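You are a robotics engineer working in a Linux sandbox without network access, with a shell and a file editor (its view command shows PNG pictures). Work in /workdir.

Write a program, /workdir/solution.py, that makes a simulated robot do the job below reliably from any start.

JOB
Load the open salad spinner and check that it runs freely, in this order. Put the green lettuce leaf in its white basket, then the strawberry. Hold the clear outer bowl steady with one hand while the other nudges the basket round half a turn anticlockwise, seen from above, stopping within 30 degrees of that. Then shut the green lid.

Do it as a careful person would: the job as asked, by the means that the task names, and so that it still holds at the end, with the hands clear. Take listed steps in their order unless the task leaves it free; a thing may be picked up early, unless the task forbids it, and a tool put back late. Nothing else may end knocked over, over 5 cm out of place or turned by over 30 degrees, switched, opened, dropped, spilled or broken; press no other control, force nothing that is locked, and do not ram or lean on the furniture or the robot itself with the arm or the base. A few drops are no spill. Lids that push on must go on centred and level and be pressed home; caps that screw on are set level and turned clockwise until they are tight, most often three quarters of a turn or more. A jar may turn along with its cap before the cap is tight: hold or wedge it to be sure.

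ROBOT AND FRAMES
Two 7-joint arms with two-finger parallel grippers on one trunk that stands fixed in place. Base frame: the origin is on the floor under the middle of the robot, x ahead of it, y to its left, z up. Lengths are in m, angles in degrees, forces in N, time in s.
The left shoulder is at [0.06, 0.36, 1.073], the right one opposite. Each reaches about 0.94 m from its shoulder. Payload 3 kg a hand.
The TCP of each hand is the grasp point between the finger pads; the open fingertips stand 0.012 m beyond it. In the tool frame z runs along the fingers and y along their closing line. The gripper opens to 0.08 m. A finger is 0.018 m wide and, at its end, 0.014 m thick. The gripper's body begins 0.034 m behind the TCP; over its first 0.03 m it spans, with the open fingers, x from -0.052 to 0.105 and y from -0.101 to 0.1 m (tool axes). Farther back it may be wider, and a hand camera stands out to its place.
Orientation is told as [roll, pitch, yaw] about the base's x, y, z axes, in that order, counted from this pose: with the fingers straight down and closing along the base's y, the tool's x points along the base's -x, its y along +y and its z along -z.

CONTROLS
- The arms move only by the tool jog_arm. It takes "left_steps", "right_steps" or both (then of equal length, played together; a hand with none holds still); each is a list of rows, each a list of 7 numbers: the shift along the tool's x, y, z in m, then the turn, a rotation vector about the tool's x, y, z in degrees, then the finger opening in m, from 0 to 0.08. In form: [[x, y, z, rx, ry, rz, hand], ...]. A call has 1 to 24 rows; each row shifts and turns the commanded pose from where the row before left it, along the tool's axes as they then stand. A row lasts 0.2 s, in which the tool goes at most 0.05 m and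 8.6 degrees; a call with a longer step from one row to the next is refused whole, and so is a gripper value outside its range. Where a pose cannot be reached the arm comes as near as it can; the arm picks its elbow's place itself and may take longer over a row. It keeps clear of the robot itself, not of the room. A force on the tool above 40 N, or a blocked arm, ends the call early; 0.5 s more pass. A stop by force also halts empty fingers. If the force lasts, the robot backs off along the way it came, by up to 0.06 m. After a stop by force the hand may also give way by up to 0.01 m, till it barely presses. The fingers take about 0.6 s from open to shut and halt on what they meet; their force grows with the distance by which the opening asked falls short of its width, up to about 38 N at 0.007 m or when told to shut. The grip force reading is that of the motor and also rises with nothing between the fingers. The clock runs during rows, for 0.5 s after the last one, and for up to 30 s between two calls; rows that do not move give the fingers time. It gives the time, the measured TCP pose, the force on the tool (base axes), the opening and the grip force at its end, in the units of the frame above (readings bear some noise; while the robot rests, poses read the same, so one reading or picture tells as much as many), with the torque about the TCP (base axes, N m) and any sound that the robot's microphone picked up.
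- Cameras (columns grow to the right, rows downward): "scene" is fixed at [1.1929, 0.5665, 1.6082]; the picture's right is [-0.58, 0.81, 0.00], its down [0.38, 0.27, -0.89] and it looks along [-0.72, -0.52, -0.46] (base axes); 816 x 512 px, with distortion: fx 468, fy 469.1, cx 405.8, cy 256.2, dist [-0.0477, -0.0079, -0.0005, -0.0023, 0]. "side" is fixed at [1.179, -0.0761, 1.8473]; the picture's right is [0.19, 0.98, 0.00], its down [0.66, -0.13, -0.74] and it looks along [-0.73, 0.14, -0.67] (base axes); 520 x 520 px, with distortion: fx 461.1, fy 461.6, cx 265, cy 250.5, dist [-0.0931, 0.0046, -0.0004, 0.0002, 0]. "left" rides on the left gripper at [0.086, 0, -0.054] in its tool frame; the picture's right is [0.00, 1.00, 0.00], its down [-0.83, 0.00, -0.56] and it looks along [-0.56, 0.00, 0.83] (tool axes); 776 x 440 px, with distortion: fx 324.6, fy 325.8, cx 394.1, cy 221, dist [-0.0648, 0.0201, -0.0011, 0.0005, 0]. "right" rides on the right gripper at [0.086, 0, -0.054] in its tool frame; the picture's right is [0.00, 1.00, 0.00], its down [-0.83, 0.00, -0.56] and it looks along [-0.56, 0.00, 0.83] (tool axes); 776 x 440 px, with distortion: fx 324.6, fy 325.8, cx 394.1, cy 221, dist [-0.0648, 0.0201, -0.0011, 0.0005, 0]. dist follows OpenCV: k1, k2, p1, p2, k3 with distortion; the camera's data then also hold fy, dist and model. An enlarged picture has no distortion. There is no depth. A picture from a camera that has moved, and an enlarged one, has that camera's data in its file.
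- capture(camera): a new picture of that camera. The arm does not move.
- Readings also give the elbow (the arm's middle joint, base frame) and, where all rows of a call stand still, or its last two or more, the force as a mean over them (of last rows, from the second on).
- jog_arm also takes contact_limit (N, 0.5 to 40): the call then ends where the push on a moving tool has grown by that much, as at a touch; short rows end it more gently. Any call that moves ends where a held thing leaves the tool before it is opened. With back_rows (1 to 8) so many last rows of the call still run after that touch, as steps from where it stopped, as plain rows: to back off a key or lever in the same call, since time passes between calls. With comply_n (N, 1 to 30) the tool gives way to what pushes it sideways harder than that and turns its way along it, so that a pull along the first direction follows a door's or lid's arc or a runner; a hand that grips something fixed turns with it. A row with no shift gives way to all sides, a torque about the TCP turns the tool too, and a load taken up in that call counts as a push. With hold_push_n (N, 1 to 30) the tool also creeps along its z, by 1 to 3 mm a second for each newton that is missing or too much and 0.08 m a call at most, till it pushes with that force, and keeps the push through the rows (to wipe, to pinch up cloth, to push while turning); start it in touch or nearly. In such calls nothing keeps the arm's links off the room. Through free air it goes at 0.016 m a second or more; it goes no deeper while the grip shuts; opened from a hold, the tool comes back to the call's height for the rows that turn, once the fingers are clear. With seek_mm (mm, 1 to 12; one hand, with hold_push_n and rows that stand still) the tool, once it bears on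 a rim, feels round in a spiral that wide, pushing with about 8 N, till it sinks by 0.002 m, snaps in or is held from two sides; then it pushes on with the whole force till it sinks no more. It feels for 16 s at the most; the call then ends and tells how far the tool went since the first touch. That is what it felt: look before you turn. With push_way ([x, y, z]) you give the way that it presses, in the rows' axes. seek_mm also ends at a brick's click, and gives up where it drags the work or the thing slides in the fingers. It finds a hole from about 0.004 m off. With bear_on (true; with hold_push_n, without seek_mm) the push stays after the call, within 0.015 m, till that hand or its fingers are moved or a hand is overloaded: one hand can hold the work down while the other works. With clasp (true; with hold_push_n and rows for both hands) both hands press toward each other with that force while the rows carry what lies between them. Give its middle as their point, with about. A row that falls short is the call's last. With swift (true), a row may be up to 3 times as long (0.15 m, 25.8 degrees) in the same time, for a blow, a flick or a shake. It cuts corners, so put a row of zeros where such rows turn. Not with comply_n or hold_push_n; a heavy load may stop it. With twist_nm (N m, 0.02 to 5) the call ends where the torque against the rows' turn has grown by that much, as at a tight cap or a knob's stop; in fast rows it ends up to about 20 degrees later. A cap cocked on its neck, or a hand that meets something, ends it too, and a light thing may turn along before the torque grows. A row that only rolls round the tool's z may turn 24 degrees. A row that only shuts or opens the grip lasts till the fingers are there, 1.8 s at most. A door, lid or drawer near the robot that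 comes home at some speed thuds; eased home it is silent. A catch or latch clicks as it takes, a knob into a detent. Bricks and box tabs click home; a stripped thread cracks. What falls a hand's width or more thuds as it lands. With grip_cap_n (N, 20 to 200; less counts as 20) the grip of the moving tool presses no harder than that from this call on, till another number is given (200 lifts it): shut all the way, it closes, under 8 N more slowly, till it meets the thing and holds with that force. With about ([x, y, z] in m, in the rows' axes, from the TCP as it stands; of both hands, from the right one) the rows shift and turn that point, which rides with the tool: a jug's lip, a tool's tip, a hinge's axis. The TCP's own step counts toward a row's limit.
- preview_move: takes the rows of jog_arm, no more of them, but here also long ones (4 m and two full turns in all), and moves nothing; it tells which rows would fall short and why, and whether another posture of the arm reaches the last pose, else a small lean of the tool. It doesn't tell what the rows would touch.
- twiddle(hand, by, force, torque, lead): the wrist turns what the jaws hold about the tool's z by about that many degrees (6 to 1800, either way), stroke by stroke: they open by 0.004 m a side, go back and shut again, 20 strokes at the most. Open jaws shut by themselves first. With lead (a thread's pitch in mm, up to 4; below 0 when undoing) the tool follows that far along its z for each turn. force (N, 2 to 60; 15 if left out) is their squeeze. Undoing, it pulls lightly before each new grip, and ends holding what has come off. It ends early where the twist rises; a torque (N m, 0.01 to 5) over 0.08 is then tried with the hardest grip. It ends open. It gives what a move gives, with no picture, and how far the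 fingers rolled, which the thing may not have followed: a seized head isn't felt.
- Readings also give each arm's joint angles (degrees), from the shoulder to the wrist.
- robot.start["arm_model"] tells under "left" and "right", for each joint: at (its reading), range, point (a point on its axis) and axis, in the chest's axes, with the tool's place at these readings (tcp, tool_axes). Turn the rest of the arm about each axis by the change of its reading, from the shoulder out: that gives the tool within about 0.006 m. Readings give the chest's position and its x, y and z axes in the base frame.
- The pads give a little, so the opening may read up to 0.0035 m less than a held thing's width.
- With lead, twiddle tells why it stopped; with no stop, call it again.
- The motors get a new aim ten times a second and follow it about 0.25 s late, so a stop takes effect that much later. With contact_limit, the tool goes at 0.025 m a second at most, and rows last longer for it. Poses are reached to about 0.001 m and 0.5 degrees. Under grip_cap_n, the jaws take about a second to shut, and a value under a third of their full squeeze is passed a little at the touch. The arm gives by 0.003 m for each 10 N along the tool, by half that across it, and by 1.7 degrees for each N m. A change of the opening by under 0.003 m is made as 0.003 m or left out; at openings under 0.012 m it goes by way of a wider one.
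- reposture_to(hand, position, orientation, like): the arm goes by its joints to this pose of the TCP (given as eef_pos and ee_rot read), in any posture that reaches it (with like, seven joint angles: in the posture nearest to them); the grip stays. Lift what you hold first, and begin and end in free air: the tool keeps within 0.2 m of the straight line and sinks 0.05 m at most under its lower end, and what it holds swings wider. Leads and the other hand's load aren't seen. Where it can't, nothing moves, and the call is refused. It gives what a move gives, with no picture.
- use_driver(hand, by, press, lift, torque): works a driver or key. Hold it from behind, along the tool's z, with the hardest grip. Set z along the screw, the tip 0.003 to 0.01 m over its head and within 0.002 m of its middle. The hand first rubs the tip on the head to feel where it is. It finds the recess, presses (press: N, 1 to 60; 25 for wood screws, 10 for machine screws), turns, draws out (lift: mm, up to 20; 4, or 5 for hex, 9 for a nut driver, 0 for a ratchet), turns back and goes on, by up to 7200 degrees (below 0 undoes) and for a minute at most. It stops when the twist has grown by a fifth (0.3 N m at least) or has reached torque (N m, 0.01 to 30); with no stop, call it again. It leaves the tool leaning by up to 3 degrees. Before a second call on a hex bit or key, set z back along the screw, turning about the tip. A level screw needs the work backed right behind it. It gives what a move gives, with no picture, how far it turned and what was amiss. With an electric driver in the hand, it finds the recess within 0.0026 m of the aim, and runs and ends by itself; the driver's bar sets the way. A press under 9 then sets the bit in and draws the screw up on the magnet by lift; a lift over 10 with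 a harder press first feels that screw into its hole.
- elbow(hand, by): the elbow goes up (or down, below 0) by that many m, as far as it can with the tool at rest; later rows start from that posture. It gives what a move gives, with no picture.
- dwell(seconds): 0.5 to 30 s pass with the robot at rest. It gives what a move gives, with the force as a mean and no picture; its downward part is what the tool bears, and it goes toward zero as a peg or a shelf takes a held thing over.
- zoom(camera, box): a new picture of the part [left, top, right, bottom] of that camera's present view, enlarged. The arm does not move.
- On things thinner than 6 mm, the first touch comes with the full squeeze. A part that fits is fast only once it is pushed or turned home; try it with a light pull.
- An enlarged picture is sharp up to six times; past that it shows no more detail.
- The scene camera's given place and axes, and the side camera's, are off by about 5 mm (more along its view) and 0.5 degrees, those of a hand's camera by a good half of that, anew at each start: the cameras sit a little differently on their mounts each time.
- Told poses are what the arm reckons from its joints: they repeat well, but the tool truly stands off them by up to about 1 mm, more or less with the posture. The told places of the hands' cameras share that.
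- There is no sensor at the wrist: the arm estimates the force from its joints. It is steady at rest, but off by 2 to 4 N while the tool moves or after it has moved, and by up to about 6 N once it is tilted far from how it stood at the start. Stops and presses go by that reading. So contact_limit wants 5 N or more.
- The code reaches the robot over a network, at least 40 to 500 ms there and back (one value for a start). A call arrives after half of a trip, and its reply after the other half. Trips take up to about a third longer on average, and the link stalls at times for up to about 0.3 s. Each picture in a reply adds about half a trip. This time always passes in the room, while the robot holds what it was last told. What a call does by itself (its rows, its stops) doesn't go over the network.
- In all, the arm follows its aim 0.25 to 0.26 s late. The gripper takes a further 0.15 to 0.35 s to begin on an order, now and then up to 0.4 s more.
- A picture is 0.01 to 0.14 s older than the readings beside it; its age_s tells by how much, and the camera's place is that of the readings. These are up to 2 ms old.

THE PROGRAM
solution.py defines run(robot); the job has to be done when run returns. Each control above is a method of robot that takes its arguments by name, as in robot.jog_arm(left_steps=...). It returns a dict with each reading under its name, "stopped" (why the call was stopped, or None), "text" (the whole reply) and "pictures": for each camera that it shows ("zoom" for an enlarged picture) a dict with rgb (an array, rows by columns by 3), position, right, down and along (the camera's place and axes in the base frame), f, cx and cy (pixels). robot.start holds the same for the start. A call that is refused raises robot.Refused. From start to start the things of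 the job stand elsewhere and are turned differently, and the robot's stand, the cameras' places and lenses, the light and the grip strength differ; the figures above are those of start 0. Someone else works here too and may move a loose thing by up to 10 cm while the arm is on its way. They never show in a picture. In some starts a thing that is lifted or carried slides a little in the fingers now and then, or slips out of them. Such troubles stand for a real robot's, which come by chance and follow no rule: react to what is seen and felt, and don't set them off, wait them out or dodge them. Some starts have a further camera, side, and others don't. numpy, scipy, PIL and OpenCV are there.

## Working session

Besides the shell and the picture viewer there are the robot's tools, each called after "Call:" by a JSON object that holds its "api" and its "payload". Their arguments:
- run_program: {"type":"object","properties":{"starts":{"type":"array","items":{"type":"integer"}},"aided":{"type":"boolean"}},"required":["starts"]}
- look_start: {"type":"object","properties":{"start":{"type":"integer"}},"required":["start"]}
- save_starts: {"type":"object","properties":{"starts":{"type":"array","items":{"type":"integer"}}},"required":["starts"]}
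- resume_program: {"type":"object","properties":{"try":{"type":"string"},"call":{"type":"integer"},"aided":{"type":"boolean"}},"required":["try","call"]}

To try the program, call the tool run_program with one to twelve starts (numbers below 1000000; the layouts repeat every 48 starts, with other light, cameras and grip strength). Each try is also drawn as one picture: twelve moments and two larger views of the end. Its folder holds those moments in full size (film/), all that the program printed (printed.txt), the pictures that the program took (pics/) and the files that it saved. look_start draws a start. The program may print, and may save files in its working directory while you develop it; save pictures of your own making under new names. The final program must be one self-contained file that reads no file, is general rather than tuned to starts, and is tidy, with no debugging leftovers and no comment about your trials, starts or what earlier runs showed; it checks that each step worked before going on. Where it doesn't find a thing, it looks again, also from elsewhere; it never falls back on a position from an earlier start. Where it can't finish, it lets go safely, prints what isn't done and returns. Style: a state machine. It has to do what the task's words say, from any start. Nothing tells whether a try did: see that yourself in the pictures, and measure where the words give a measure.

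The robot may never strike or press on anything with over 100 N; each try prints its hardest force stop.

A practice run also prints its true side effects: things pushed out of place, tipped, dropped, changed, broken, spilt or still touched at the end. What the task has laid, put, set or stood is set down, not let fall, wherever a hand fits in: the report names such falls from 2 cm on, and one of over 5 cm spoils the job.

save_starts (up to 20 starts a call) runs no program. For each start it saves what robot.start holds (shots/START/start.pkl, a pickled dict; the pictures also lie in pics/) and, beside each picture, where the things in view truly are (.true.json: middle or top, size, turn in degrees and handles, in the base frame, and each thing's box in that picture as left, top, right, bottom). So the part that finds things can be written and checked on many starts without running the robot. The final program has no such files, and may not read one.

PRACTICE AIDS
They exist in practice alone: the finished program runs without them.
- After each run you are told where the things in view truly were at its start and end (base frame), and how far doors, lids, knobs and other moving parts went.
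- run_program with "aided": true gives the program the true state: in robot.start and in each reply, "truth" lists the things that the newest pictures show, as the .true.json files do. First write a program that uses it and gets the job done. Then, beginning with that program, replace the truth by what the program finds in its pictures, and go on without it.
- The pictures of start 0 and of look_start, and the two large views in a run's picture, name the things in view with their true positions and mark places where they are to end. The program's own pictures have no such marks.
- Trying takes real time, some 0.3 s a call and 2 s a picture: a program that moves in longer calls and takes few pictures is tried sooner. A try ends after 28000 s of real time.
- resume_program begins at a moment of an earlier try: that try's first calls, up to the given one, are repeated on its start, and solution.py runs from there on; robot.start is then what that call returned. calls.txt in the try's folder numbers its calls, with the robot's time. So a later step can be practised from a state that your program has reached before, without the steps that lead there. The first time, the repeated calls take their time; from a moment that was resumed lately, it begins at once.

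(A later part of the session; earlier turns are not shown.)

```bash
cd /workdir && sed -n 1,420p solution.py
```

```text
"""Load a salad spinner, turn its basket half a turn while holding the bowl, and shut the lid.

The job is a state machine (class Job).  It rests on a model of the spinner that is fitted to the
pictures, and on a model of the arms with which every move is checked before it is made.
Lengths are in metres and angles in radians, unless a name or a comment says otherwise.
"""
from collections import Counter
from dataclasses import dataclass, replace

import cv2
import numpy as np
from scipy.ndimage import map_coordinates
from scipy.sparse.csgraph import dijkstra
from scipy.spatial.distance import cdist
from scipy.spatial.transform import Rotation

HANDS = ("left", "right")
X, Y, Z = IDENTITY = np.eye(3)
FINGERS_DOWN = np.diag([-1.0, 1.0, -1.0])
rad = np.radians

# Heights in the base frame and sizes of the things.
COUNTER_Z = 0.900
FLOOR_Z = 0.916                       # the basket's floor
RING_R, RING_Z = 0.1045, 1.0133       # the middle of the basket's top ring
RING_TOP = 1.015
RIM_R, RIM_Z = 0.120, 1.020           # the middle of the bowl's wall, at its rim
WALL_LEAN, FLAT = rad(11.8), rad(30)  # the wall is made of twelve flats, with a corner at the hinge
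HINGE_R, HINGE_Z = 0.135, 1.026
LID_R, LID_HALF, LID_OPEN = 0.125, 0.005, rad(105)
TAB_END, TAB_WIDTH = 0.283, 0.050     # the lid's tab: its end from the hinge, and its width
FINGERTIP, FINGER_HALF = 0.0115, 0.009


@dataclass(frozen=True)
class Food:
    name: str
    length: float
    width: float
    height: float
    reach: float                      # from where it is gripped to its far end
    askew: float                      # how far off square to its length it is still gripped well

    def balls(self, seen):
        """Spheres (x, y, z, radius) that cover it where it was seen lying."""
        middle, end = seen.position + (self.height - self.width) / 2 * Z, self.reach - self.width / 2
        return beads((middle - end * heading(seen.axis), middle + end * heading(seen.axis), self.width / 2, 3))

    def has_moved(self, before, now):
        along, across, _ = np.abs((now.position - before.position) @ turn(Z, before.axis))
        swung = abs(now.axis - before.axis) * (self.reach - self.width / 2)
        return along > max(0.2 * self.length, 0.009) or across > 0.009 or swung > 0.01


LEAF = Food("lettuce leaf", 0.088, 0.043, 0.009, 0.055, rad(12))
LEAF_EDGE = 0.0075                    # how high its curled edges stand, which make its outline
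BERRY = Food("strawberry", 0.034, 0.031, 0.029, 0.019, rad(22))
BERRY_PROFILE = np.array([(-0.019, 0.002), (-0.0095, 0.0115), (0.001, 0.015), (0.007, 0.0143), (0.013, 0.0105)])
BERRY_CROWN = 0.015                   # where its sepals sit on its axis; the profile gives radii along that axis


class Trouble(Exception):
    """A step did not work as planned."""


# ---------------------------------------------------------------- geometry

def norm(v):
    return np.sqrt(np.einsum("...i,...i->...", v, v))


def unit(v):
    return v / (norm(v)[..., None] + 1e-12)


def wrap(angle):
    return (angle + np.pi) % (2 * np.pi) - np.pi


def heading(angle):
    """The level unit vector at this angle from the base's x."""
    return np.stack([np.cos(angle), np.sin(angle), np.zeros_like(angle)], -1)


def turn(axis, angle):
    """Rotation matrices about one unit axis."""
    x, y, z = axis
    k, angle = np.array([[0, -z, y], [z, 0, -x], [-y, x, 0]]), np.asarray(angle)[..., None, None]
    return IDENTITY + np.sin(angle) * k + (1 - np.cos(angle)) * (k @ k)


def apply(rot, v):
    return np.einsum("...ij,...j->...i", rot, v)


def grid(*axes):
    return np.stack(np.meshgrid(*axes, indexing="ij"), -1).reshape(-1, len(axes))


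def to_segment(points, a, b):
    a, way = np.asarray(a), np.subtract(b, a)
    along = np.clip((points - a) @ way / (way @ way), 0, 1)
    return norm(points - a - along[..., None] * way)


def to_box(*excess):
    """Signed distance to a box, from how far a point lies outside it along each axis."""
    outside = np.sqrt(sum(np.maximum(e, 0) ** 2 for e in excess))
    return outside + np.minimum(np.maximum.reduce(excess), 0)


def beads(*strings):
    """Spheres (x, y, z, radius) set along lines, each given as (from, to, radius, count)."""
    return np.vstack([np.c_[np.linspace(a, b, count), np.full(count, r)] for a, b, r, count in strings])


def lid_frame(centre, facing, angle):
    """Hinge point, and the axes from hinge to tab, along the hinge and out of the lid's top."""
    out, angle = heading(facing), np.asarray(angle)[..., None]
    hinge = centre + HINGE_R * out + HINGE_Z * Z
    radial = np.sin(angle) * Z - np.cos(angle) * out
    return hinge, radial, np.cross(out, Z), np.cos(angle) * Z + np.sin(angle) * out


@dataclass(frozen=True)
class Spinner:
    centre: np.ndarray                # the basket's axis, at z = 0
    facing: float                     # the direction from there to the hinge
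    lid: float = LID_OPEN

    def frame(self, angle=None):
        return lid_frame(self.centre, self.facing, self.lid if angle is None else angle)

    def is_like(self, other):
        return (norm(self.centre - other.centre) < 0.012 and abs(wrap(self.facing - other.facing)) < rad(4)
                and abs(self.lid - other.lid) < rad(4))

    def to_bowl(self, points):
        d = points - self.centre
        section = np.stack([np.hypot(d[..., 0], d[..., 1]), d[..., 2]], -1)
        outer = to_segment(section, (0.098, COUNTER_Z), (RIM_R + 0.001, RIM_Z - 0.003))
        inner = to_segment(section, (0.083, FLOOR_Z), (RING_R, RING_TOP - 0.003))
        return np.minimum(outer, inner) - 0.004

    def to_lid(self, points, angle=None):
        """Distance to the lid with its hinge, tab and crank."""
        hinge, *axes = self.frame(angle)
        r, s, n = (np.einsum("...i,...i->...", points - hinge, axis) for axis in axes)
        s, from_middle = np.abs(s), np.hypot(r - HINGE_R, s)
        return np.minimum.reduce([
            to_box(from_middle - LID_R, np.abs(n) - LID_HALF - 0.001),
            to_box(np.abs(r - HINGE_R) - (TAB_END - HINGE_R), s - TAB_WIDTH / 2, np.abs(n) - LID_HALF),
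            to_box(np.hypot(r, n) - 0.018, s - 0.033),
            to_box(np.abs(r - 0.11) - 0.048, s - 0.022, np.abs(n - 0.017) - 0.016),
            to_box(np.hypot(r - 0.075, s) - 0.018, np.abs(n - 0.05) - 0.05)])

    def outlines(self):
        """Point sets whose hulls cover the opaque green parts, with some room to spare."""
        hinge, *axes = self.frame()
        a = np.linspace(0, 2 * np.pi, 24)
        disc = np.c_[HINGE_R + (LID_R + 0.008) * np.cos(a), (LID_R + 0.008) * np.sin(a), 0 * a]
        parts = (np.r_[disc + 0.012 * Z, disc - 0.012 * Z],
                 grid((0.25, TAB_END + 0.012), (-0.036, 0.036), (-0.014, 0.014)),
                 grid((-0.034, 0.02), (-0.042, 0.042), (-0.024, 0.024)))
        return [hinge + part @ np.array(axes) for part in parts]


# ---------------------------------------------------------------- vision

# Where the dark pad meets the light finger, on the open finger at +y (tool frame).
PAD_EDGES = np.array([[[0.0062, 0.05074, 0.0072], [0.0062, 0.05082, -0.0036]],
                      [[0.0062, 0.04724, -0.0068], [0.0062, 0.04224, -0.0118]]])


class View:
    """One picture with its camera and the colour maps drawn from it."""

    def __init__(self, picture, shift=0.0, fixed=False):
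        self.position = np.asarray(picture["position"]) + shift
        self.axes = np.array([picture[k] for k in ("right", "down", "along")])
        self.focal = np.array([picture["f"], picture.get("fy", picture["f"])])
        self.middle = np.array([picture["cx"], picture["cy"]])
        self.dist = np.array(picture.get("dist", np.zeros(5)), float)
        self.fixed = fixed
        self.rgb = cv2.GaussianBlur(np.asarray(picture["rgb"], np.float32), (0, 0), 0.7)
        hue, saturation, value = cv2.split(cv2.cvtColor(self.rgb, cv2.COLOR_RGB2HSV))
        self.light = np.log(self.rgb.min(2) + 15)
        bluest = 126 + 16 * np.clip((value - 90) / 40, 0, 1)      # what is bright may be green under a blue cast
        self.green = (np.clip(np.minimum(hue - 62, bluest - hue) / 6, 0, 1) * np.clip((saturation - 0.2) / 0.12, 0, 1)
                      * np.clip((value - 35) / 20, 0, 1))
        self.leafy = (np.abs(hue - 88) < 26) & (saturation > 0.3) & (value > 70)
        self.sepals = (np.abs(hue - 95) < 35) & (saturation > 0.42) & (value > 25)
        self.red = ((hue < 9) | (hue > 340)) & (saturation > 0.5) & (value > 50)

    def colour_of(self, food):
        return self.leafy if food is LEAF else self.red

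    def project(self, points):
        """Pixel places of points; those out of the lens's field land far outside the picture."""
        d = (points - self.position) @ self.axes.T
        depth = np.maximum(d[..., 2], 1e-3)
        x, y = d[..., 0] / depth, d[..., 1] / depth
        r2 = np.minimum(x * x + y * y, 2.5)
        k1, k2, p1, p2, k3 = self.dist
        scale = 1 + r2 * (k1 + r2 * (k2 + r2 * k3))
        inside = r2 < 2.5
        bent = np.stack([x * scale + inside * (2 * p1 * x * y + p2 * (r2 + 2 * x * x)),
                         y * scale + inside * (2 * p2 * x * y + p1 * (r2 + 2 * y * y))], -1)
        return np.clip(self.middle + self.focal * bent, -2e4, 2e4)

    def rays(self, pixels):
        """Directions through pixels, of unit depth."""
        matrix = np.array([[self.focal[0], 0, self.middle[0]], [0, self.focal[1], self.middle[1]], [0, 0, 1]])
        flat = cv2.undistortPoints(np.asarray(pixels, float).reshape(-1, 1, 2), matrix, self.dist)[:, 0]
        return np.c_[flat, np.ones(len(flat))] @ self.axes

    def shows(self, pixels):
        return ((pixels > 1) & (pixels < np.array(self.light.shape[::-1]) - 2)).all(-1)

    @staticmethod
    def sample(image, pixels):
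        return map_coordinates(image, [pixels[..., 1], pixels[..., 0]], output=np.float32, order=1, mode="nearest")

    def across(self, points, tangents):
        """Pixel places of points on a curve, and the curve's unit normals in the picture."""
        pixels = self.project(points)
        way = unit(self.project(points + 1e-3 * tangents) - pixels)
        return pixels, np.stack([way[..., 1], -way[..., 0]], -1)

    def pixels_for(self, size, points):
        return np.maximum(size * self.focal[0] / norm(points - self.position), 1.5)[..., None]


def climb(score, start, spans, rounds, count=7):
    """The best point of score, by ever finer grids round the best one so far."""
    best, spans = np.array(start, float), np.array(spans, float)
    for _ in range(rounds):
        tried = best + grid(*(np.linspace(-s, s, count) for s in spans))
        values = score(tried)
        best, spans = tried[np.argmax(values)], spans * 3 / count
    return best, values.max()


def mount_error(picture, position, rot):
    """How far a hand's camera sits from its told place (tool axes), from the look of the open fingers."""
    view = View(picture)
    along = np.linspace(0, 1, 10)[:, None, None]
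    edge = (PAD_EDGES[:, 0] + along * np.diff(PAD_EDGES, axis=1)[:, 0]).reshape(-1, 3)
    way = np.tile(unit(np.diff(PAD_EDGES, axis=1)[:, 0]), (10, 1))
    points, tangents = (np.r_[v, v * (1, -1, 1)] for v in (edge, way))
    side = np.sign(points[:, 1:2])

    def score(shifts):
        pixels, normal = view.across(position + (points - shifts[:, None]) @ rot.T, tangents @ rot.T)
        step = (view.sample(view.light, pixels + 1.2 * side * normal)
                - view.sample(view.light, pixels - 1.2 * side * normal))
        return np.tanh(step / 0.6).mean(1)

    rough, _ = climb(score, np.zeros(3), [0.009] * 3, 1, count=31)
    shift, value = climb(score, rough, [0.0008] * 3, 3)
    return shift if value > 0.45 else np.zeros(3)


def ring_score(view, centres, width=0.0038):
    """How well a thin white ring shows round each of these axes."""
    a = np.linspace(0, 2 * np.pi, 72, endpoint=False)
    points = centres[:, None] + RING_R * heading(a) + RING_Z * Z
    pixels, normal = view.across(points, heading(a + np.pi / 2))
    aside = normal * view.pixels_for(width, points)
    on, before, after = (view.sample(view.light, pixels + k * aside) for k in (0, -1, 1))
    return (np.tanh((on - np.maximum(before, after)) / 0.25).clip(0) * view.shows(pixels)).mean(1)


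def lid_score(view, centres, facings, angles, width=0.004):
    """How well the edge of a green disc shows, for each of these places of the lid."""
    hinge, radial, lateral, top = (v[..., None, :] for v in lid_frame(centres, facings, angles))
    a = np.linspace(0.25, 2 * np.pi - 0.25, 48)[:, None]
    middle, out = hinge + HINGE_R * radial, np.cos(a) * radial + np.sin(a) * lateral
    sight = middle + LID_R * out - view.position
    face = -np.sign((sight * out).sum(-1) * (sight * top).sum(-1))[..., None]
    points = middle + LID_R * out + face * LID_HALF * top
    pixels, normal = view.across(points, np.cos(a) * lateral - np.sin(a) * radial)
    normal *= np.sign(((pixels - view.project(middle)) * normal).sum(-1))[..., None]
    score = 0
    for k in (0.5, 1.0):
        aside = k * normal * view.pixels_for(width, points)
        score = score + view.sample(view.green, pixels - aside) - view.sample(view.green, pixels + aside)
    return (score / 2 * view.shows(pixels)).mean(-1)


def fit_spinner(views, guess, span, swing):
    """The spinner's place near a guess that suits the pictures best, and its score."""
    def score(tried, width):
        centres = tried * (1, 1, 0)
        return sum((0.5 if view.fixed else 1.0) * (lid_score(view, centres, tried[:, 2], guess.lid, width)
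                                                   + 2 * ring_score(view, centres)) for view in views)

    best, _ = climb(lambda t: score(t, span / 2), [*guess.centre[:2], guess.facing], [span, span, swing], 2)
    best, value = climb(lambda t: score(t, 0.004), best, [span / 3, span / 3, swing / 3], 3)
    return Spinner(best * (1, 1, 0), wrap(best[2]), guess.lid), value


def lid_angle(views, spinner):
    """How far the lid stands open, also where the spinner has slid a little."""
    angles, slides = np.linspace(0, LID_OPEN, 106), np.linspace(-0.008, 0.008, 5)
    centres = spinner.centre + grid(slides, slides, [0])[:, None]
    return angles[np.argmax(sum(lid_score(view, centres, spinner.facing, angles) for view in views).max(0))]


def lid_in_place(view, spinner):
    """Whether a close picture shows the lid's edge within a few centimetres of where it should be."""
    slides = np.linspace(-0.03, 0.03, 21)
    return lid_score(view, spinner.centre + grid(slides, slides, [0]), spinner.facing, spinner.lid).max() > 0.2


def find_spinner(views, known=None):
    """Search for the spinner: wide open anywhere, or with its lid moved where it is known.  Gives it with its score."""
    hinge, radial, _, _ = lid_frame(np.zeros(3), 0.0, LID_OPEN)
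    setback, _, height = hinge + HINGE_R * radial
    middles = grid(np.arange(0.1, 1.2, 0.02), np.arange(-1.0, 1.0, 0.02), [height])
    votes = sum(view.sample(view.green, view.project(middles)) * view.shows(view.project(middles)) for view in views)
    middles = middles[votes >= min(0.5 * votes.max(), 1.5)][:1500]
    facings = np.tile(np.linspace(-np.pi, np.pi, 30, endpoint=False), len(middles))
    centres = np.repeat(middles, 30, 0) * (1, 1, 0) - setback * heading(facings)
    scores = sum(lid_score(view, centres, facings, LID_OPEN, 0.025) for view in views)
    fits = []
    for lid, doubt in ((known.lid, 0.0), (lid_angle(views, known), 0.1)) if known else ():
        spinner, score = fit_spinner(views, replace(known, lid=lid), 0.012, rad(4))
        fits.append((spinner, score - doubt))
    for _ in range(4):
        i = np.argmax(scores)
        fits.append(fit_spinner(views, Spinner(centres[i], facings[i]), 0.03, rad(10)))
        scores[norm(centres - centres[i]) < 0.06] = -np.inf
    return max(fits, key=lambda fit: fit[1])


def centre_on_ring(view, spinner):
    """The spinner with its axis set right from a close picture, or None where the ring does not show there."""
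    def score(tried):
        return ring_score(view, np.c_[tried, np.zeros(len(tried))])

    rough, _ = climb(score, spinner.centre[:2], [0.018] * 2, 1, count=25)
    best, value = climb(score, rough, [0.002] * 2, 3)
    if value > 0.15 and norm(best - spinner.centre[:2]) < 0.015:
        return replace(spinner, centre=np.r_[best, 0])
    return None


def face_by_lid(view, spinner):
    """The spinner with its facing set right from a close picture, or None where the lid's edge does not show there."""
    (facing,), value = climb(lambda tried: lid_score(view, spinner.centre, tried[:, 0], spinner.lid),
                             [spinner.facing], [rad(5)], 2, count=21)
    return replace(spinner, facing=facing) if value > 0.1 else None


@dataclass(frozen=True)
class Sighting:
    position: np.ndarray
    axis: float                       # the direction of the thing's length
    weight: float = 1.0
    axis_known: bool = True           # a strawberry's shows only from close by
    eyes: int = 1                     # from how many places it was seen


def hidden_by_lid(view, spinner):
    mask = np.zeros(view.light.shape, np.uint8)
    for part in spinner.outlines():
        part = part[(part - view.position) @ view.axes[2] > 0.01]
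        if len(part) > 2:
            cv2.fillConvexPoly(mask, cv2.convexHull(view.project(part).astype(np.int32)), 1)
    return mask > 0


def berry_axis(view, position, pixels):
    """Which way a lying strawberry's crown points, by the outline of its red pixels and by the sepals near them."""
    axes, ways = rad(np.arange(0, 360, 5.0)), heading(np.linspace(0, 2 * np.pi, 24, endpoint=False))
    body = (BERRY_PROFILE[:, :1, None] * X + BERRY_PROFILE[:, 1:, None] * np.roll(ways, 1, 1)).reshape(-1, 3)
    scale = 1000 * (position - view.position) @ view.axes[2] / view.focal[0]      # millimetres to a pixel
    outlines = view.project(position + body @ turn(Z, axes).swapaxes(1, 2))
    waves = np.fft.rfft((pixels @ ways[:, :2].T).max(0) - (outlines @ ways[:, :2].T).max(1))
    waves[:, :2] = 0                  # size and place do not count
    misfit = np.abs(np.fft.irfft(waves)).mean(1)
    sepals = np.argwhere(cv2.erode(view.sepals.astype(np.uint8), np.ones((2, 2))))[:, ::-1] - 0.5
    sepals = sepals[norm(sepals - view.project(position)) * scale < 26]
    if len(sepals):
        crowns = view.project(position + BERRY_CROWN * heading(axes))
        misfit += 0.1 * min(len(sepals) * scale ** 2 / 80, 1) * norm(crowns - np.median(sepals, 0))
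    return axes[np.argmin(misfit)]


def sightings(view, food, spinner):
    """Patches of the picture that have this food's colour, and about its size if they lie on the counter."""
    hidden = hidden_by_lid(view, spinner)
    mask = (view.leafy & ~hidden if food is LEAF else view.red).astype(np.uint8)
    bridge = 3 if food is LEAF else int(0.008 * view.focal[0] / (view.position[2] - COUNTER_Z)) | 3   # spans a sepal
    mask = cv2.morphologyEx(mask, cv2.MORPH_CLOSE, np.ones((bridge, bridge)))
    mask = cv2.morphologyEx(mask, cv2.MORPH_OPEN, np.ones((2, 2)))
    count, labels, stats, _ = cv2.connectedComponentsWithStats(mask)
    near_lid = cv2.dilate(hidden.astype(np.uint8), np.ones((3, 3))) > 0
    found = []
    for label in np.flatnonzero(stats[:, cv2.CC_STAT_AREA] >= 20)[1:]:
        patch = (labels == label).astype(np.uint8)
        if food is BERRY:
            cv2.fillConvexPoly(patch, cv2.convexHull(cv2.findNonZero(patch)), 1)
        rows, columns = np.nonzero(patch)
        pixels = np.c_[columns, rows] - 0.5
        rays = view.rays(pixels)
        if unit(rays)[:, 2].max() > -0.05:
            continue
        if food is LEAF:
            depth = (COUNTER_Z + LEAF_EDGE - view.position[2]) / rays[:, 2]
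            points = view.position + depth[:, None] * rays
            position = np.average(points, 0, depth ** 3) + (food.height / 2 - LEAF_EDGE) * Z
            spread, axes = np.linalg.eigh(np.cov(points[:, :2].T, aweights=depth ** 3))
            misfit = np.log(4 * np.sqrt(spread + 1e-9) / (food.width, food.length)) / (0.35, 0.25)
            axis = np.arctan2(axes[1, 1], axes[0, 1])
        else:
            solid = norm(rays) ** -3 / view.focal.prod()
            sight = unit(np.average(unit(rays), 0, solid))
            distance = (COUNTER_Z + food.height / 2 - view.position[2]) / sight[2]
```

```bash
cd /workdir && python tmp/sheet.py 102 && sed -n 1080,1572p solution.py
```

```text
class Job:
    """A state machine: each state does one step, checks it, and gives the next state."""

    def __init__(self, robot):
        self.rig = Rig(robot)
        self.rng = np.random.default_rng(0)
        self.views = self.rig.first_views
        self.spinner = None
        self.lying = {}               # where each food was last seen on the counter
        self.clear_spots = []         # places on the counter that are known to be free of other things
        self.grasp = None             # the plan by which the food in hand was taken
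        self.load = ()                # spheres round that food (tool frame)
        self.holder = None            # the hand on the bowl's rim
        self.next_plan = None         # what one state has planned for the next
        self.way_out = {}             # for each hand that is among things, the poses that lead out
        self.loaded = []              # the food that has been seen in the basket
        self.set_down = set()         # the food that a hand has let go of there, as opposed to fallen in
        self.contents = self.contents_at_first = None
        self.turned = 0.0
        self.strayed = False          # whether the spinner left its place as the lid was shut
        self.leeway = LEEWAY          # shrinks after a bump, and grows with each attempt that fails

    def run(self):
        state, visits = self.survey, Counter()
        while state:
            visits[state, self.food] += 1
            if visits[state, self.food] > PATIENCE:
                state = self.give_up
            try:
                state = state()
            except (Trouble, self.rig.robot.Refused) as trouble:
                print(f"{state.__name__}: {trouble}")
                state = None if state == self.give_up else self.recover
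        undone = [f"putting the {food.name} in the basket" for food in (LEAF, BERRY) if food not in self.loaded]
        undone += [f"setting the {food.name} down (it fell in)" for food in self.loaded if food not in self.set_down]
        undone += ["turning the basket"] * self.needs_turn + ["shutting the lid"] * (not self.lid_shut)
        undone += ["leaving the shut spinner in its place"] * self.strayed
        print("Not done: " + ", ".join(undone) + "." if undone else "The job is done.")

    @property
    def food(self):
        """The food whose turn it is."""
        return next((food for food in (LEAF, BERRY) if food not in self.loaded), None)

    @property
    def needs_turn(self):
        return bool(abs(self.turned - np.pi) > rad(15))

    @property
    def lid_shut(self):
        return self.spinner is not None and self.spinner.lid < rad(20)

    # ------------------------------------------------------------ moving

    def world(self, hand, other_postures=None, without=None):
        other = self.rig.arms[OTHER[hand]]
        outline = other.outline(self.rig.posture(other.hand) if other_postures is None else other_postures)
        lying = [ball for food, seen in self.lying.items() if food is not without for ball in food.balls(seen)]
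        return World(self.rig.arms[hand], outline, self.spinner, lying, self.clear_spots)

    def plan(self, hand, move, beside=None, present=None, without=None):
        """The best plan for a move, with the other arm at rest or in the postures beside."""
        world = self.world(hand, resting(self.rig.arms[OTHER[hand]]) if beside is None else beside, without)
        plan = search(world, move, self.rig.posture(hand) if present is None else present, self.rng)
        return plan

    def adapt(self, plan, move, tolerance, without=None):
        """A plan like this one that suits the move as it now is, and the posture that the arm has taken."""
        world, present = self.world(plan.hand, without=without), self.rig.posture(plan.hand)
        same = assess(world, move, plan.numbers[None], present[None], present, 8)[0]
        if same.fault > plan.fault + tolerance:
            same = min(same, refine(world, move, [same], present, self.rng, spread=0.03), key=lambda plan: plan.rank)
        if not same.usable or same.cost > plan.cost + 1:
            same = min(same, search(world, move, present, self.rng), key=lambda plan: plan.rank)
        return same

    def travel(self, hand, goal):
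        """Take an arm through free air to a posture."""
        arm, start = self.rig.arms[hand], self.rig.posture(hand)
        if effort(goal - start) < 0.02:
            return
        load = self.load if self.carries(hand) else ()
        chain = route(self.world(hand), start, goal, self.rng, self.rig.opening[hand], load)
        if chain is None:
            raise Trouble(f"no clear way for the {hand} arm")
        for a, b in zip(chain, chain[1:]):
            stops = np.linspace(a, b, int(effort(b - a) / 0.8) + 2)
            for before, after in zip(stops, stops[1:]):
                if norm(arm.outline(self.rig.posture(hand)) - arm.outline(before)).max() > 0.05:
                    raise Trouble(f"the {hand} arm took another posture")
                self.rig.swing(hand, after)
                self.check_load()

    def park(self, hand):
        self.travel(hand, resting(self.rig.arms[hand]))

    def begin(self, plan, make_move, look, without=None):
        """Go to a plan's start and look from there, till what is seen no longer changes it much.  Gives the plan."""
        for tolerance in (0.001, 0.001, 0.002, 0.004):
            if not plan.usable:
                raise Trouble(f"the {plan.hand} hand has no room for it")
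            self.travel(plan.hand, plan.postures[0])
            look(plan.hand)
            plan = self.adapt(plan, make_move(), tolerance, without)
            if plan.usable and effort(plan.postures[0] - self.rig.posture(plan.hand)) < 0.1:
                return plan
        raise Trouble("the plan does not settle")

    def enter(self, plan, first, last, short=0.0):
        """Go along a part of a plan, noting the way back.  A touch may stop the hand that much short of its end."""
        positions, rots = plan.positions[:last + 1], plan.rots[:last + 1]
        why = self.rig.jog(plan.hand, positions[first:], rots[first:], contact_limit=TOUCH)
        left = norm(positions - self.rig.told[plan.hand][0])
        passed = max(np.argmin(left), 1)
        self.way_out[plan.hand] = positions[passed - 1::-1], rots[passed - 1::-1]
        if why and left[-1] > short:
            stray = self.world(plan.hand).stray(*self.rig.arms[plan.hand].spheres(self.rig.posture(plan.hand), HULL))
            self.leeway = max(stray - 0.035, 0.0)
            raise Trouble(why)

    def ease_down(self, hand, lowest, rot):
        """Lower what a hand holds till it sinks no more, and pause, so that it can be let go of without a jolt."""
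        for _ in range(6):
            height = self.rig.pose(hand)[0][2]
            self.rig.jog(hand, [lowest], [rot], step=0.003, contact_limit=TOUCH)
            if height - self.rig.pose(hand)[0][2] < 0.0015:
                break
        self.rig.pause(5)             # the sideways strain on the grip eases meanwhile

    def withdraw(self, hand):
        """Back a hand out along the way it came."""
        if hand in self.way_out:
            positions, rots = self.way_out.pop(hand)
            why = self.rig.jog(hand, positions, rots, step=0.015)
            if why and SLIP in why:
                reached = np.argmin(norm(positions - self.rig.told[hand][0]))
                why = self.rig.jog(hand, positions[reached:], rots[reached:], contact_limit=TOUCH)
            if why:
                raise Trouble(why)

    def let_go(self, hand):
        self.rig.grip(hand, self.rig.gap(hand) + 0.012)
        if self.carries(hand):
            self.grasp = None
        self.withdraw(hand)

    def carries(self, hand):
        return self.grasp is not None and self.grasp.hand == hand

    def squeeze(self, hand, food, load):
        """Close on soft food till a light touch holds it: each try backs off, and ends a millimetre narrower."""
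        aim = min(food.width + np.abs(load[:, 1]).max() + 0.002, self.rig.opening[hand] - 3 * JAW_STEP - 0.0005)
        for _ in range(60):
            self.rig.grip(hand, aim + 2 * JAW_STEP)
            while (before := self.rig.gap(hand)) > aim + JAW_STEP - 0.0005:
                if self.rig.narrow(hand) > GENTLE or before - self.rig.gap(hand) < JAW_STEP - 0.0007:
                    return
            aim = self.rig.gap(hand) - 0.001
            if aim < 0.8 * food.width:
                break
        raise Trouble(f"the {food.name} is not between the fingers")

    def still_carries(self):
        """Whether the food is in hand: by touch, or else by sight."""
        hand = self.grasp.hand
        if self.rig.read(hand, "grasp_force") < FAINT:
            if not between_fingers(self.rig.view(hand), self.food, *self.rig.pose(hand)):
                self.grasp = None
        return self.grasp is not None

    def check_load(self):
        if self.grasp and not self.still_carries():
            raise Trouble(f"the {self.food.name} has slipped out")

    def check_pinch(self, *_):
        if not 0.001 < self.rig.gap(self.holder) < 0.008:
            raise Trouble("the bowl is not held")

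    # ------------------------------------------------------------ looking

    def look_at(self, target, distances, slant):
        """A picture of a place, from whichever hand can get one."""
        for hand in sorted(HANDS, key=lambda hand: norm(self.rig.pose(hand)[0] - target)):
            plan = self.plan(hand, looking(target, self.spinner, distances, slant))
            if plan.rank < 8:
                self.park(OTHER[hand])
                self.travel(hand, plan.postures[0])
                return self.rig.view(hand)
        return None

    def set_spinner(self, spinner):
        if spinner is None:
            raise Trouble("the spinner is not where it was")
        self.spinner = spinner

    def check_ring(self, hand):
        self.set_spinner(centre_on_ring(self.rig.view(hand), self.spinner))

    def check_bowl(self, hand):
        """See that the spinner is still there.  A view from beside its rim places it less well than one from above."""
        self.set_spinner(centre_on_ring(self.rig.view(hand), self.spinner) and self.spinner)

    def check_tab(self, hand):
        """Set the lid's place right from a close picture.  Failing that, see from afar that it is still there."""
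        seen = face_by_lid(self.rig.view(hand), self.spinner)
        if seen or not any(face_by_lid(view, self.spinner) for view in self.rig.fixed_views()):
            self.set_spinner(seen)

    def check_food(self, hand):
        """Set the food's place right from a close picture."""
        food, before = self.food, self.lying[self.food]
        seen = [s for s in sightings(self.rig.view(hand), food, self.spinner)
                if norm(s.position - before.position) < 0.15]
        if not seen:
            raise Trouble(f"the {food.name} is not where it was")
        seen = max(seen, key=lambda s: s.weight)
        turned = wrap(2 * (seen.axis - before.axis)) / 2
        self.note(food, replace(seen, axis=before.axis + turned * (abs(turned) > 0.4 * food.askew)))

    def note(self, food, seen):
        before = self.lying.get(food)
        if before and not seen.axis_known and norm(seen.position - before.position) < 0.01:
            seen = replace(seen, axis=before.axis, axis_known=before.axis_known)
        self.lying[food] = seen
        self.clear_spots.append(seen.position)

    # ------------------------------------------------------------ states

    def survey(self):
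        """Find the spinner, and the food as far as it shows."""
        known = self.spinner
        for hand, outward in [(None, None)] + LOOKOUTS:
            if hand:
                self.park(OTHER[hand])
                self.travel(hand, resting(self.rig.arms[hand], outward))
                self.views.append(self.rig.view(hand))
            spinner, score = find_spinner(self.views, known)
            if known and spinner.is_like(known):
                self.set_spinner(known)
                break
            if score > 0.5 or self.spinner is None:
                self.set_spinner(spinner)
            if score > 1.4:
                break
        else:
            self.spinner = known or self.spinner
            raise Trouble("the spinner is nowhere to be seen")
        self.lying = {}
        for food in (LEAF, BERRY):
            if food not in self.loaded and not (self.grasp and food is self.food):
                seen = find_food(self.views, food, self.spinner)
                if seen and seen.eyes > 1:
                    self.note(food, seen)
        return self.choose()

    def choose(self):
        """The state for the first step that is still to do."""
        if self.lid_shut:
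            return self.give_up if self.food or self.needs_turn else self.retire
        if self.grasp:
            return self.place
        if self.food:
            return self.pick if self.food in self.lying else self.seek
        if not self.contents:
            return self.inspect
        return self.hold if self.needs_turn else self.shut

    def seek(self):
        """Look for the food from above: in the basket, where it seems to lie, and all round the spinner."""
        food, views = self.food, []
        self.inspect()
        if self.food is not food:
            return self.choose()
        hint = find_food(self.views, food, self.spinner)
        spots = sorted(self.spinner.centre + COUNTER_Z * Z + SURROUNDINGS, key=self.spinner.to_lid)
        for target in ([hint.position] if hint else []) + spots:
            views += filter(None, [self.look_at(target, (0.4, 0.55), rad(35))])
            seen = find_food(views, food, self.spinner)
            if seen and seen.weight > 0.5:
                self.note(food, seen)
                return self.pick
        raise Trouble(f"the {food.name} is nowhere to be seen")

    def grasping(self):
        return grasping(self.food, self.lying[self.food], self.leeway)

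    def as_held(self, grasp):
        """Spheres round the food that a grasp takes, in the tool frame."""
        balls = self.food.balls(self.lying[self.food])
        return np.c_[(balls[:, :3] - grasp.positions[-1]) @ grasp.rots[-1], balls[:, 3]]

    def placing(self, load):
        taken = [self.contents.length_of(food) for food in self.loaded if self.contents.holds(food)]
        return placing(self.food, load, self.spinner, taken)

    def pick(self):
        """Take the food with the hand that can best take it and put it in."""
        food, options = self.food, []
        for hand in sorted(HANDS, key=lambda hand: norm(self.rig.arms[hand].shoulder - self.lying[food].position)):
            grasp = self.plan(hand, self.grasping(), without=food)
            if grasp.usable:
                place = self.plan(hand, self.placing(self.as_held(grasp)), present=grasp.postures[0], without=food)
                options.append((grasp, place))
                if sum(plan.rank for plan in options[-1]) < 6:
                    break
        if not options:
            print(f"pick: the {food.name} seems out of reach")
            self.leeway += LEEWAY_STEP
            return self.seek
        grasp, place = min(options, key=lambda pair: 2 * pair[0].rank + pair[1].rank)
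        hand = grasp.hand
        self.park(OTHER[hand])
        self.rig.grip(hand, self.grasping().opening)
        grasp = self.begin(grasp, self.grasping, self.check_food, food)
        aim = self.lying[food]
        self.enter(grasp, 0, 3)
        self.check_food(hand)
        if food.has_moved(aim, self.lying[food]):
            raise Trouble(f"the {food.name} has been moved")
        self.enter(grasp, 4, 5, short=0.004)
        self.squeeze(hand, food, self.as_held(grasp))
        self.grasp, self.load, self.next_plan = grasp, self.as_held(grasp), place
        del self.lying[food]
        self.withdraw(hand)
        self.check_load()
        return self.place

    def place(self):
        """Lower the food into the basket and let go of it there."""
        hand = self.grasp.hand
        plan, self.next_plan = self.next_plan or self.plan(hand, self.placing(self.load)), None
        plan = self.begin(plan, lambda: self.placing(self.load), self.check_ring)
        self.enter(plan, 0, 6, short=0.015)
        self.set_down.add(self.food)
        self.let_go(hand)
        self.leeway = LEEWAY
        return self.inspect

    def inspect(self):
        """Look into the basket: what lies in it, and how far it has gone round."""
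        view = self.look_at(self.spinner.centre + FLOOR_Z * Z, (0.28, 0.42), rad(22))
        self.set_spinner(view and centre_on_ring(view, self.spinner))
        self.set_spinner(face_by_lid(view, self.spinner) or self.spinner)
        self.contents = Contents(view, self.spinner)
        self.loaded = [food for food in (LEAF, BERRY) if food in self.loaded or self.contents.holds(food)]
        if not self.food:
            self.contents_at_first = self.contents_at_first or self.contents
            self.turned = self.contents.turned_since(self.contents_at_first, self.turned)
        return self.choose()

    def plan_both(self, holder):
        """Plans for one hand to hold the bowl and the other to nudge the basket, clear of each other."""
        hands, moves, samples = (holder, OTHER[holder]), (holding(self.spinner), nudging(self.spinner)), []
        for hand, move in zip(hands, moves):
            world = self.world(hand, resting(self.rig.arms[OTHER[hand]]))
            samples.append(sample(world, move, self.rig.posture(hand), self.rng)[:250])
        nudgers = np.array([self.rig.arms[hands[1]].outline(plan.postures[[2, 5]]) for plan in samples[1]])
        costs = np.array([plan.cost + 150 * plan.fault for plan in samples[1]])

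        def together(hold):
            outline = self.rig.arms[holder].outline(hold.postures[-1])
            room = (to_spheres(nudgers[..., :3], outline) - nudgers[..., 3]).min(1)
            return hold.cost + 150 * hold.fault + (costs + 80 * (0.05 - room).clip(0)).min()

        nudge = self.plan(hands[1], moves[1], min(samples[0], key=together).postures[-1])
        return self.plan(holder, moves[0], nudge.postures[[0, 2, 5]]), nudge

    def pairings(self):
        """Pairs of plans for holding and nudging: the likeliest, and then one for each place on the rim."""
        yield min(map(self.plan_both, HANDS), key=joint_rank)
        holds = [self.plan(hand, holding(self.spinner, FLAT * np.array([flat + 0.1, flat + 0.9])))
                 for hand in HANDS for flat in range(1, 11)]
        for hold in self.rng.permutation([hold for hold in holds if hold.fault < 0.001]):
            yield hold, self.plan(OTHER[hold.hand], nudging(self.spinner), hold.postures[-1])

    def hold(self):
        """Pinch the rim of the outer bowl."""
        options, self.contents = [], None
        for pair in self.pairings():
            options.append(pair)
            if all(plan.sound for plan in pair):
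                break
        hold, nudge = min(options, key=joint_rank)
        self.holder, self.next_plan = hold.hand, nudge
        self.park(nudge.hand)
        self.rig.grip(hold.hand, holding(self.spinner).opening)
        hold = self.begin(hold, lambda: holding(self.spinner), self.check_bowl)
        self.enter(hold, 0, 3, short=0.002)
        self.rig.grip(hold.hand, 0.0)
        self.check_pinch()
        return self.nudge

    def nudge(self):
        """Feel for the basket's ring, and take it round in short strokes by what is missing of half a turn."""
        hand = self.next_plan.hand
        self.rig.grip(hand, 0.0)
        plan = self.begin(self.next_plan, lambda: nudging(self.spinner), self.check_pinch)
        self.enter(plan, 0, 1)
        self.way_out[hand] = plan.positions[1::-1], plan.rots[1::-1]
        spot, rot = plan.positions[2], plan.rots[2]
        touched = self.rig.jog(hand, [spot - 0.008 * Z], [rot], step=0.002, contact_limit=5)
        height = self.rig.told[hand][0][2] - spot[2]
        if not touched or height > 0.004:
            raise Trouble("the basket's ring was not felt")
        self.rig.move(hand, [spot + 0.012 * Z], [rot])
        spot = spot + (min(height, 0.001) - 0.0012) * Z
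        count = int(abs(np.pi - self.turned) / STROKE + 0.9)
        stroke = (np.pi - self.turned) / count
        swings = turn(Z, STROKE / 2 + stroke * np.linspace(-0.5, 0.5, 11))
        arc, rots = self.spinner.centre + swings @ (spot - self.spinner.centre), swings @ rot
        for _ in range(count):
            self.rig.move(hand, arc[[5, 0, 0, 0, 0]] + np.outer((0.012, 0.012, 0.003, 0, 0), Z), rots[[5, 0, 0, 0, 0]])
            self.turned += stroke
            self.rig.move(hand, arc, rots, contact_limit=DRAG)
            self.rig.move(hand, arc[-1] + np.outer((0.003, 0.012), Z), rots[[-1, -1]])
            self.check_pinch()
        self.next_plan = None
        self.withdraw(hand)
        self.park(hand)
        self.let_go(self.holder)
        return self.inspect

    def shutting(self):
        return shutting(self.spinner, (0.0, rad(40)))

    def shut(self):
        """Lead the lid down by its tab, and ease it home."""
        plan = min((self.plan(hand, self.shutting()) for hand in HANDS), key=lambda plan: plan.rank)
        hand = plan.hand
        self.park(OTHER[hand])
        self.rig.grip(hand, self.shutting().opening)
        plan = self.begin(plan, self.shutting, self.check_tab)
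        self.enter(plan, 0, 2)
        self.rig.grip(hand, TAB_WIDTH + 0.004)
        if self.rig.grip(hand, TAB_WIDTH - 0.002) < 2:
            raise Trouble("the lid's tab is not between the fingers")
        if not self.rig.jog(hand, plan.positions[3:-2], plan.rots[3:-2], step=0.012):
            self.ease_down(hand, plan.positions[-2] - 0.008 * Z, plan.rots[-2])
        position, rot = self.rig.told[hand]
        self.way_out[hand] = [position - 0.05 * rot[:, 2]], [rot]
        self.spinner = replace(self.spinner, lid=0.0)
        self.let_go(hand)
        return self.check_lid

    def check_lid(self):
        """See how far the lid stands open, and that the spinner has stayed in its place."""
        views = self.rig.fixed_views() + [self.rig.view(hand) for hand in HANDS]
        self.spinner = replace(self.spinner, lid=lid_angle(views, self.spinner))
        for distances in ((0.3, 0.45), (0.45, 0.55), (0.25, 0.3)):
            views += filter(None, [self.look_at(self.spinner.centre + HINGE_Z * Z, distances, rad(45))])
            self.spinner = replace(self.spinner, lid=lid_angle(views, self.spinner))
            if lid_in_place(views[-1], self.spinner):
                return self.choose()
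        self.strayed = True
        return self.give_up

    def retire(self):
        for hand in HANDS:
            self.park(hand)

    def free_hands(self):
        """Get the hands out of whatever they were doing.  Food that is held stays in hand."""
        self.next_plan = None
        for hand in reversed(list(self.way_out)):
            if self.carries(hand) and self.still_carries():
                self.withdraw(hand)
            else:
                self.let_go(hand)
        if self.grasp:
            self.still_carries()

    def recover(self):
        """Free the hands and take stock again."""
        self.free_hands()
        self.leeway += LEEWAY_STEP
        if self.spinner.lid < rad(45):
            return self.check_lid
        self.views = self.rig.fixed_views() + [self.rig.view(hand) for hand in HANDS]
        return self.survey

    def give_up(self):
        """Put back what is in hand, and clear away."""
        self.free_hands()
        if self.grasp:
            self.travel(self.grasp.hand, self.grasp.postures[0])
            self.enter(self.grasp, 0, 5, short=0.03)
            self.let_go(self.grasp.hand)
        return self.retire()


def run(robot):
    Job(robot).run()
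```

View /workdir/tmp/sheet.png

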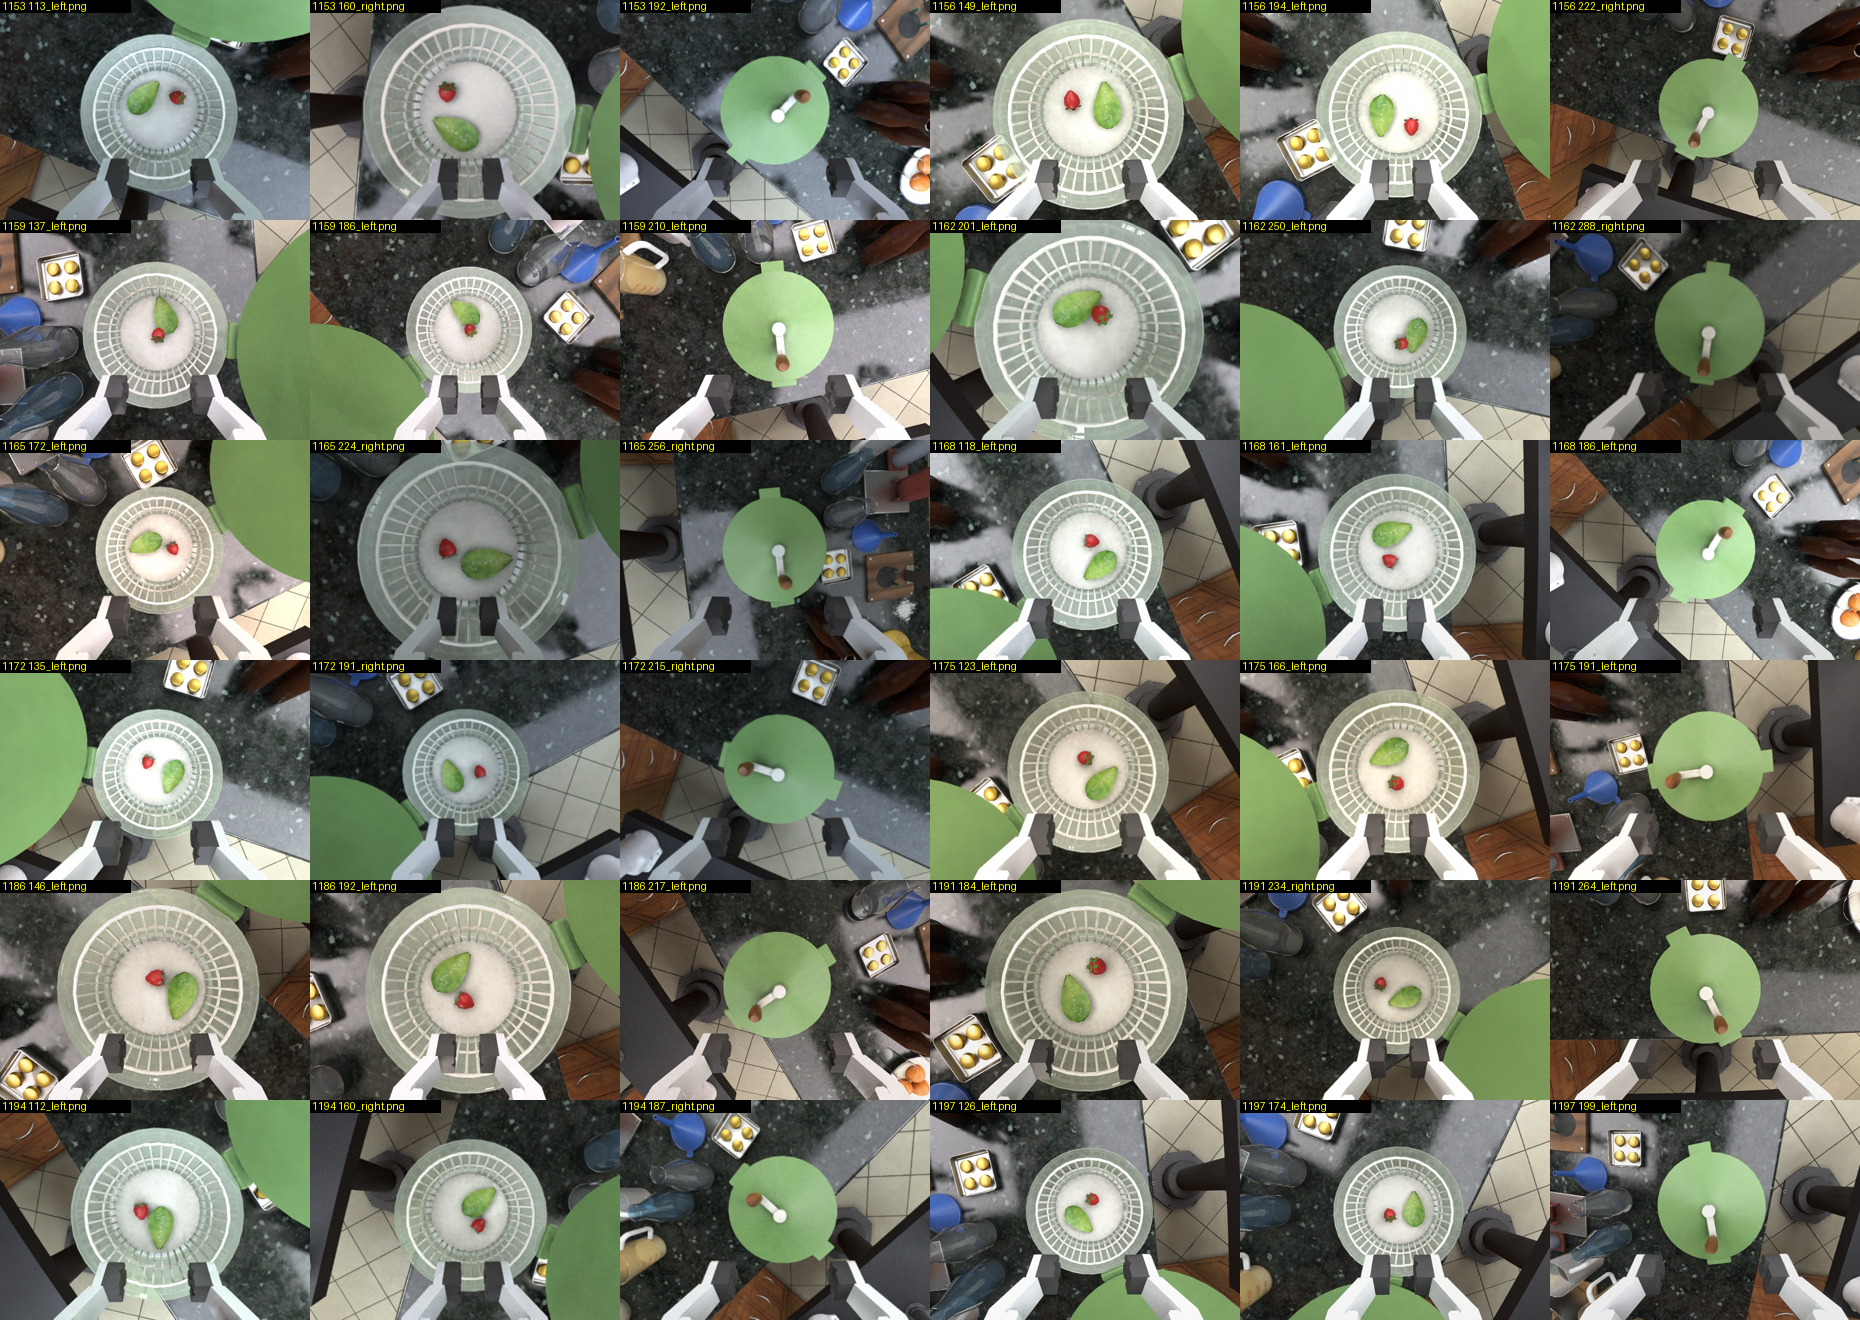

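```bash
cd /workdir && cat runs/102_start1162/calls.txt | cut -c1-170 | sed -n 1,125p; echo; cat runs/102_start1162/printed.txt
```

```text
1 6.8 s reposture_to
2 9.4 s reposture_to
3 11.0 s jog_arm
4 13.0 s reposture_to
5 15.0 s reposture_to
6 15.4 s capture
7 19.7 s jog_arm
8 20.2 s capture
9 22.9 s jog_arm
10 25.4 s jog_arm
11 26.9 s jog_arm
12 28.5 s jog_arm
13 30.2 s jog_arm
14 31.9 s jog_arm
15 33.5 s jog_arm
16 35.3 s jog_arm
17 36.9 s jog_arm
18 38.5 s jog_arm
19 40.1 s dwell
20 41.5 s dwell
21 43.0 s dwell
22 44.5 s dwell
23 46.5 s jog_arm
24 48.1 s jog_arm
25 49.7 s jog_arm
26 51.2 s dwell
27 52.7 s dwell
28 54.1 s dwell
29 55.6 s dwell
30 58.7 s jog_arm
31 59.2 s capture
32 60.0 s capture
33 60.7 s capture
34 61.5 s capture
35 62.2 s capture
36 69.8 s jog_arm
37 71.0 s reposture_to
38 71.5 s capture
39 75.9 s jog_arm
40 76.4 s capture
41 79.1 s jog_arm
42 81.6 s jog_arm
43 83.3 s jog_arm
44 84.9 s jog_arm
45 86.6 s jog_arm
46 88.2 s jog_arm
47 89.8 s jog_arm
48 91.6 s jog_arm
49 93.1 s jog_arm
50 94.7 s jog_arm
51 96.8 s jog_arm
52 98.9 s jog_arm
53 100.4 s jog_arm
54 101.9 s dwell
55 103.9 s jog_arm
56 105.5 s jog_arm
57 107.1 s jog_arm
58 108.6 s dwell
59 110.2 s dwell
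60 111.6 s dwell
61 113.1 s dwell
62 115.1 s jog_arm
63 116.7 s jog_arm
64 118.3 s jog_arm
65 119.8 s dwell
66 121.3 s dwell
67 122.8 s dwell
68 124.4 s dwell
69 126.0 s jog_arm
70 130.0 s jog_arm
71 130.5 s capture
72 131.3 s capture
73 132.1 s capture
74 132.8 s capture
75 133.6 s capture
76 140.7 s jog_arm
77 142.0 s reposture_to
78 142.5 s capture
79 146.8 s jog_arm
80 147.4 s capture
81 150.0 s jog_arm
82 152.4 s jog_arm
83 153.9 s jog_arm
84 155.5 s jog_arm
85 157.5 s jog_arm
86 159.1 s jog_arm
87 160.7 s jog_arm
88 162.5 s jog_arm
89 164.0 s jog_arm
90 165.6 s jog_arm
91 167.4 s jog_arm
92 169.0 s jog_arm
93 170.6 s jog_arm
94 172.5 s jog_arm
95 174.1 s jog_arm
96 175.8 s jog_arm
97 177.3 s dwell
98 178.8 s dwell
99 180.2 s dwell
100 181.7 s dwell
101 184.7 s jog_arm
102 187.5 s reposture_to
103 188.1 s capture
104 190.2 s reposture_to
105 190.7 s capture
106 199.1 s jog_arm
107 200.9 s jog_arm
108 204.4 s jog_arm
109 207.0 s reposture_to
110 207.5 s capture
111 211.9 s reposture_to
112 213.9 s reposture_to
113 215.8 s reposture_to
114 218.1 s jog_arm
115 220.7 s reposture_to
116 223.1 s reposture_to
117 225.0 s reposture_to
118 225.6 s capture
119 228.9 s reposture_to
120 230.4 s reposture_to
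121 230.9 s capture
122 234.7 s jog_arm
123 235.2 s capture
124 238.0 s jog_arm
125 240.4 s jog_arm

pick: the lettuce leaf has slipped out
pick: the lettuce leaf has slipped out
The job is done.
```

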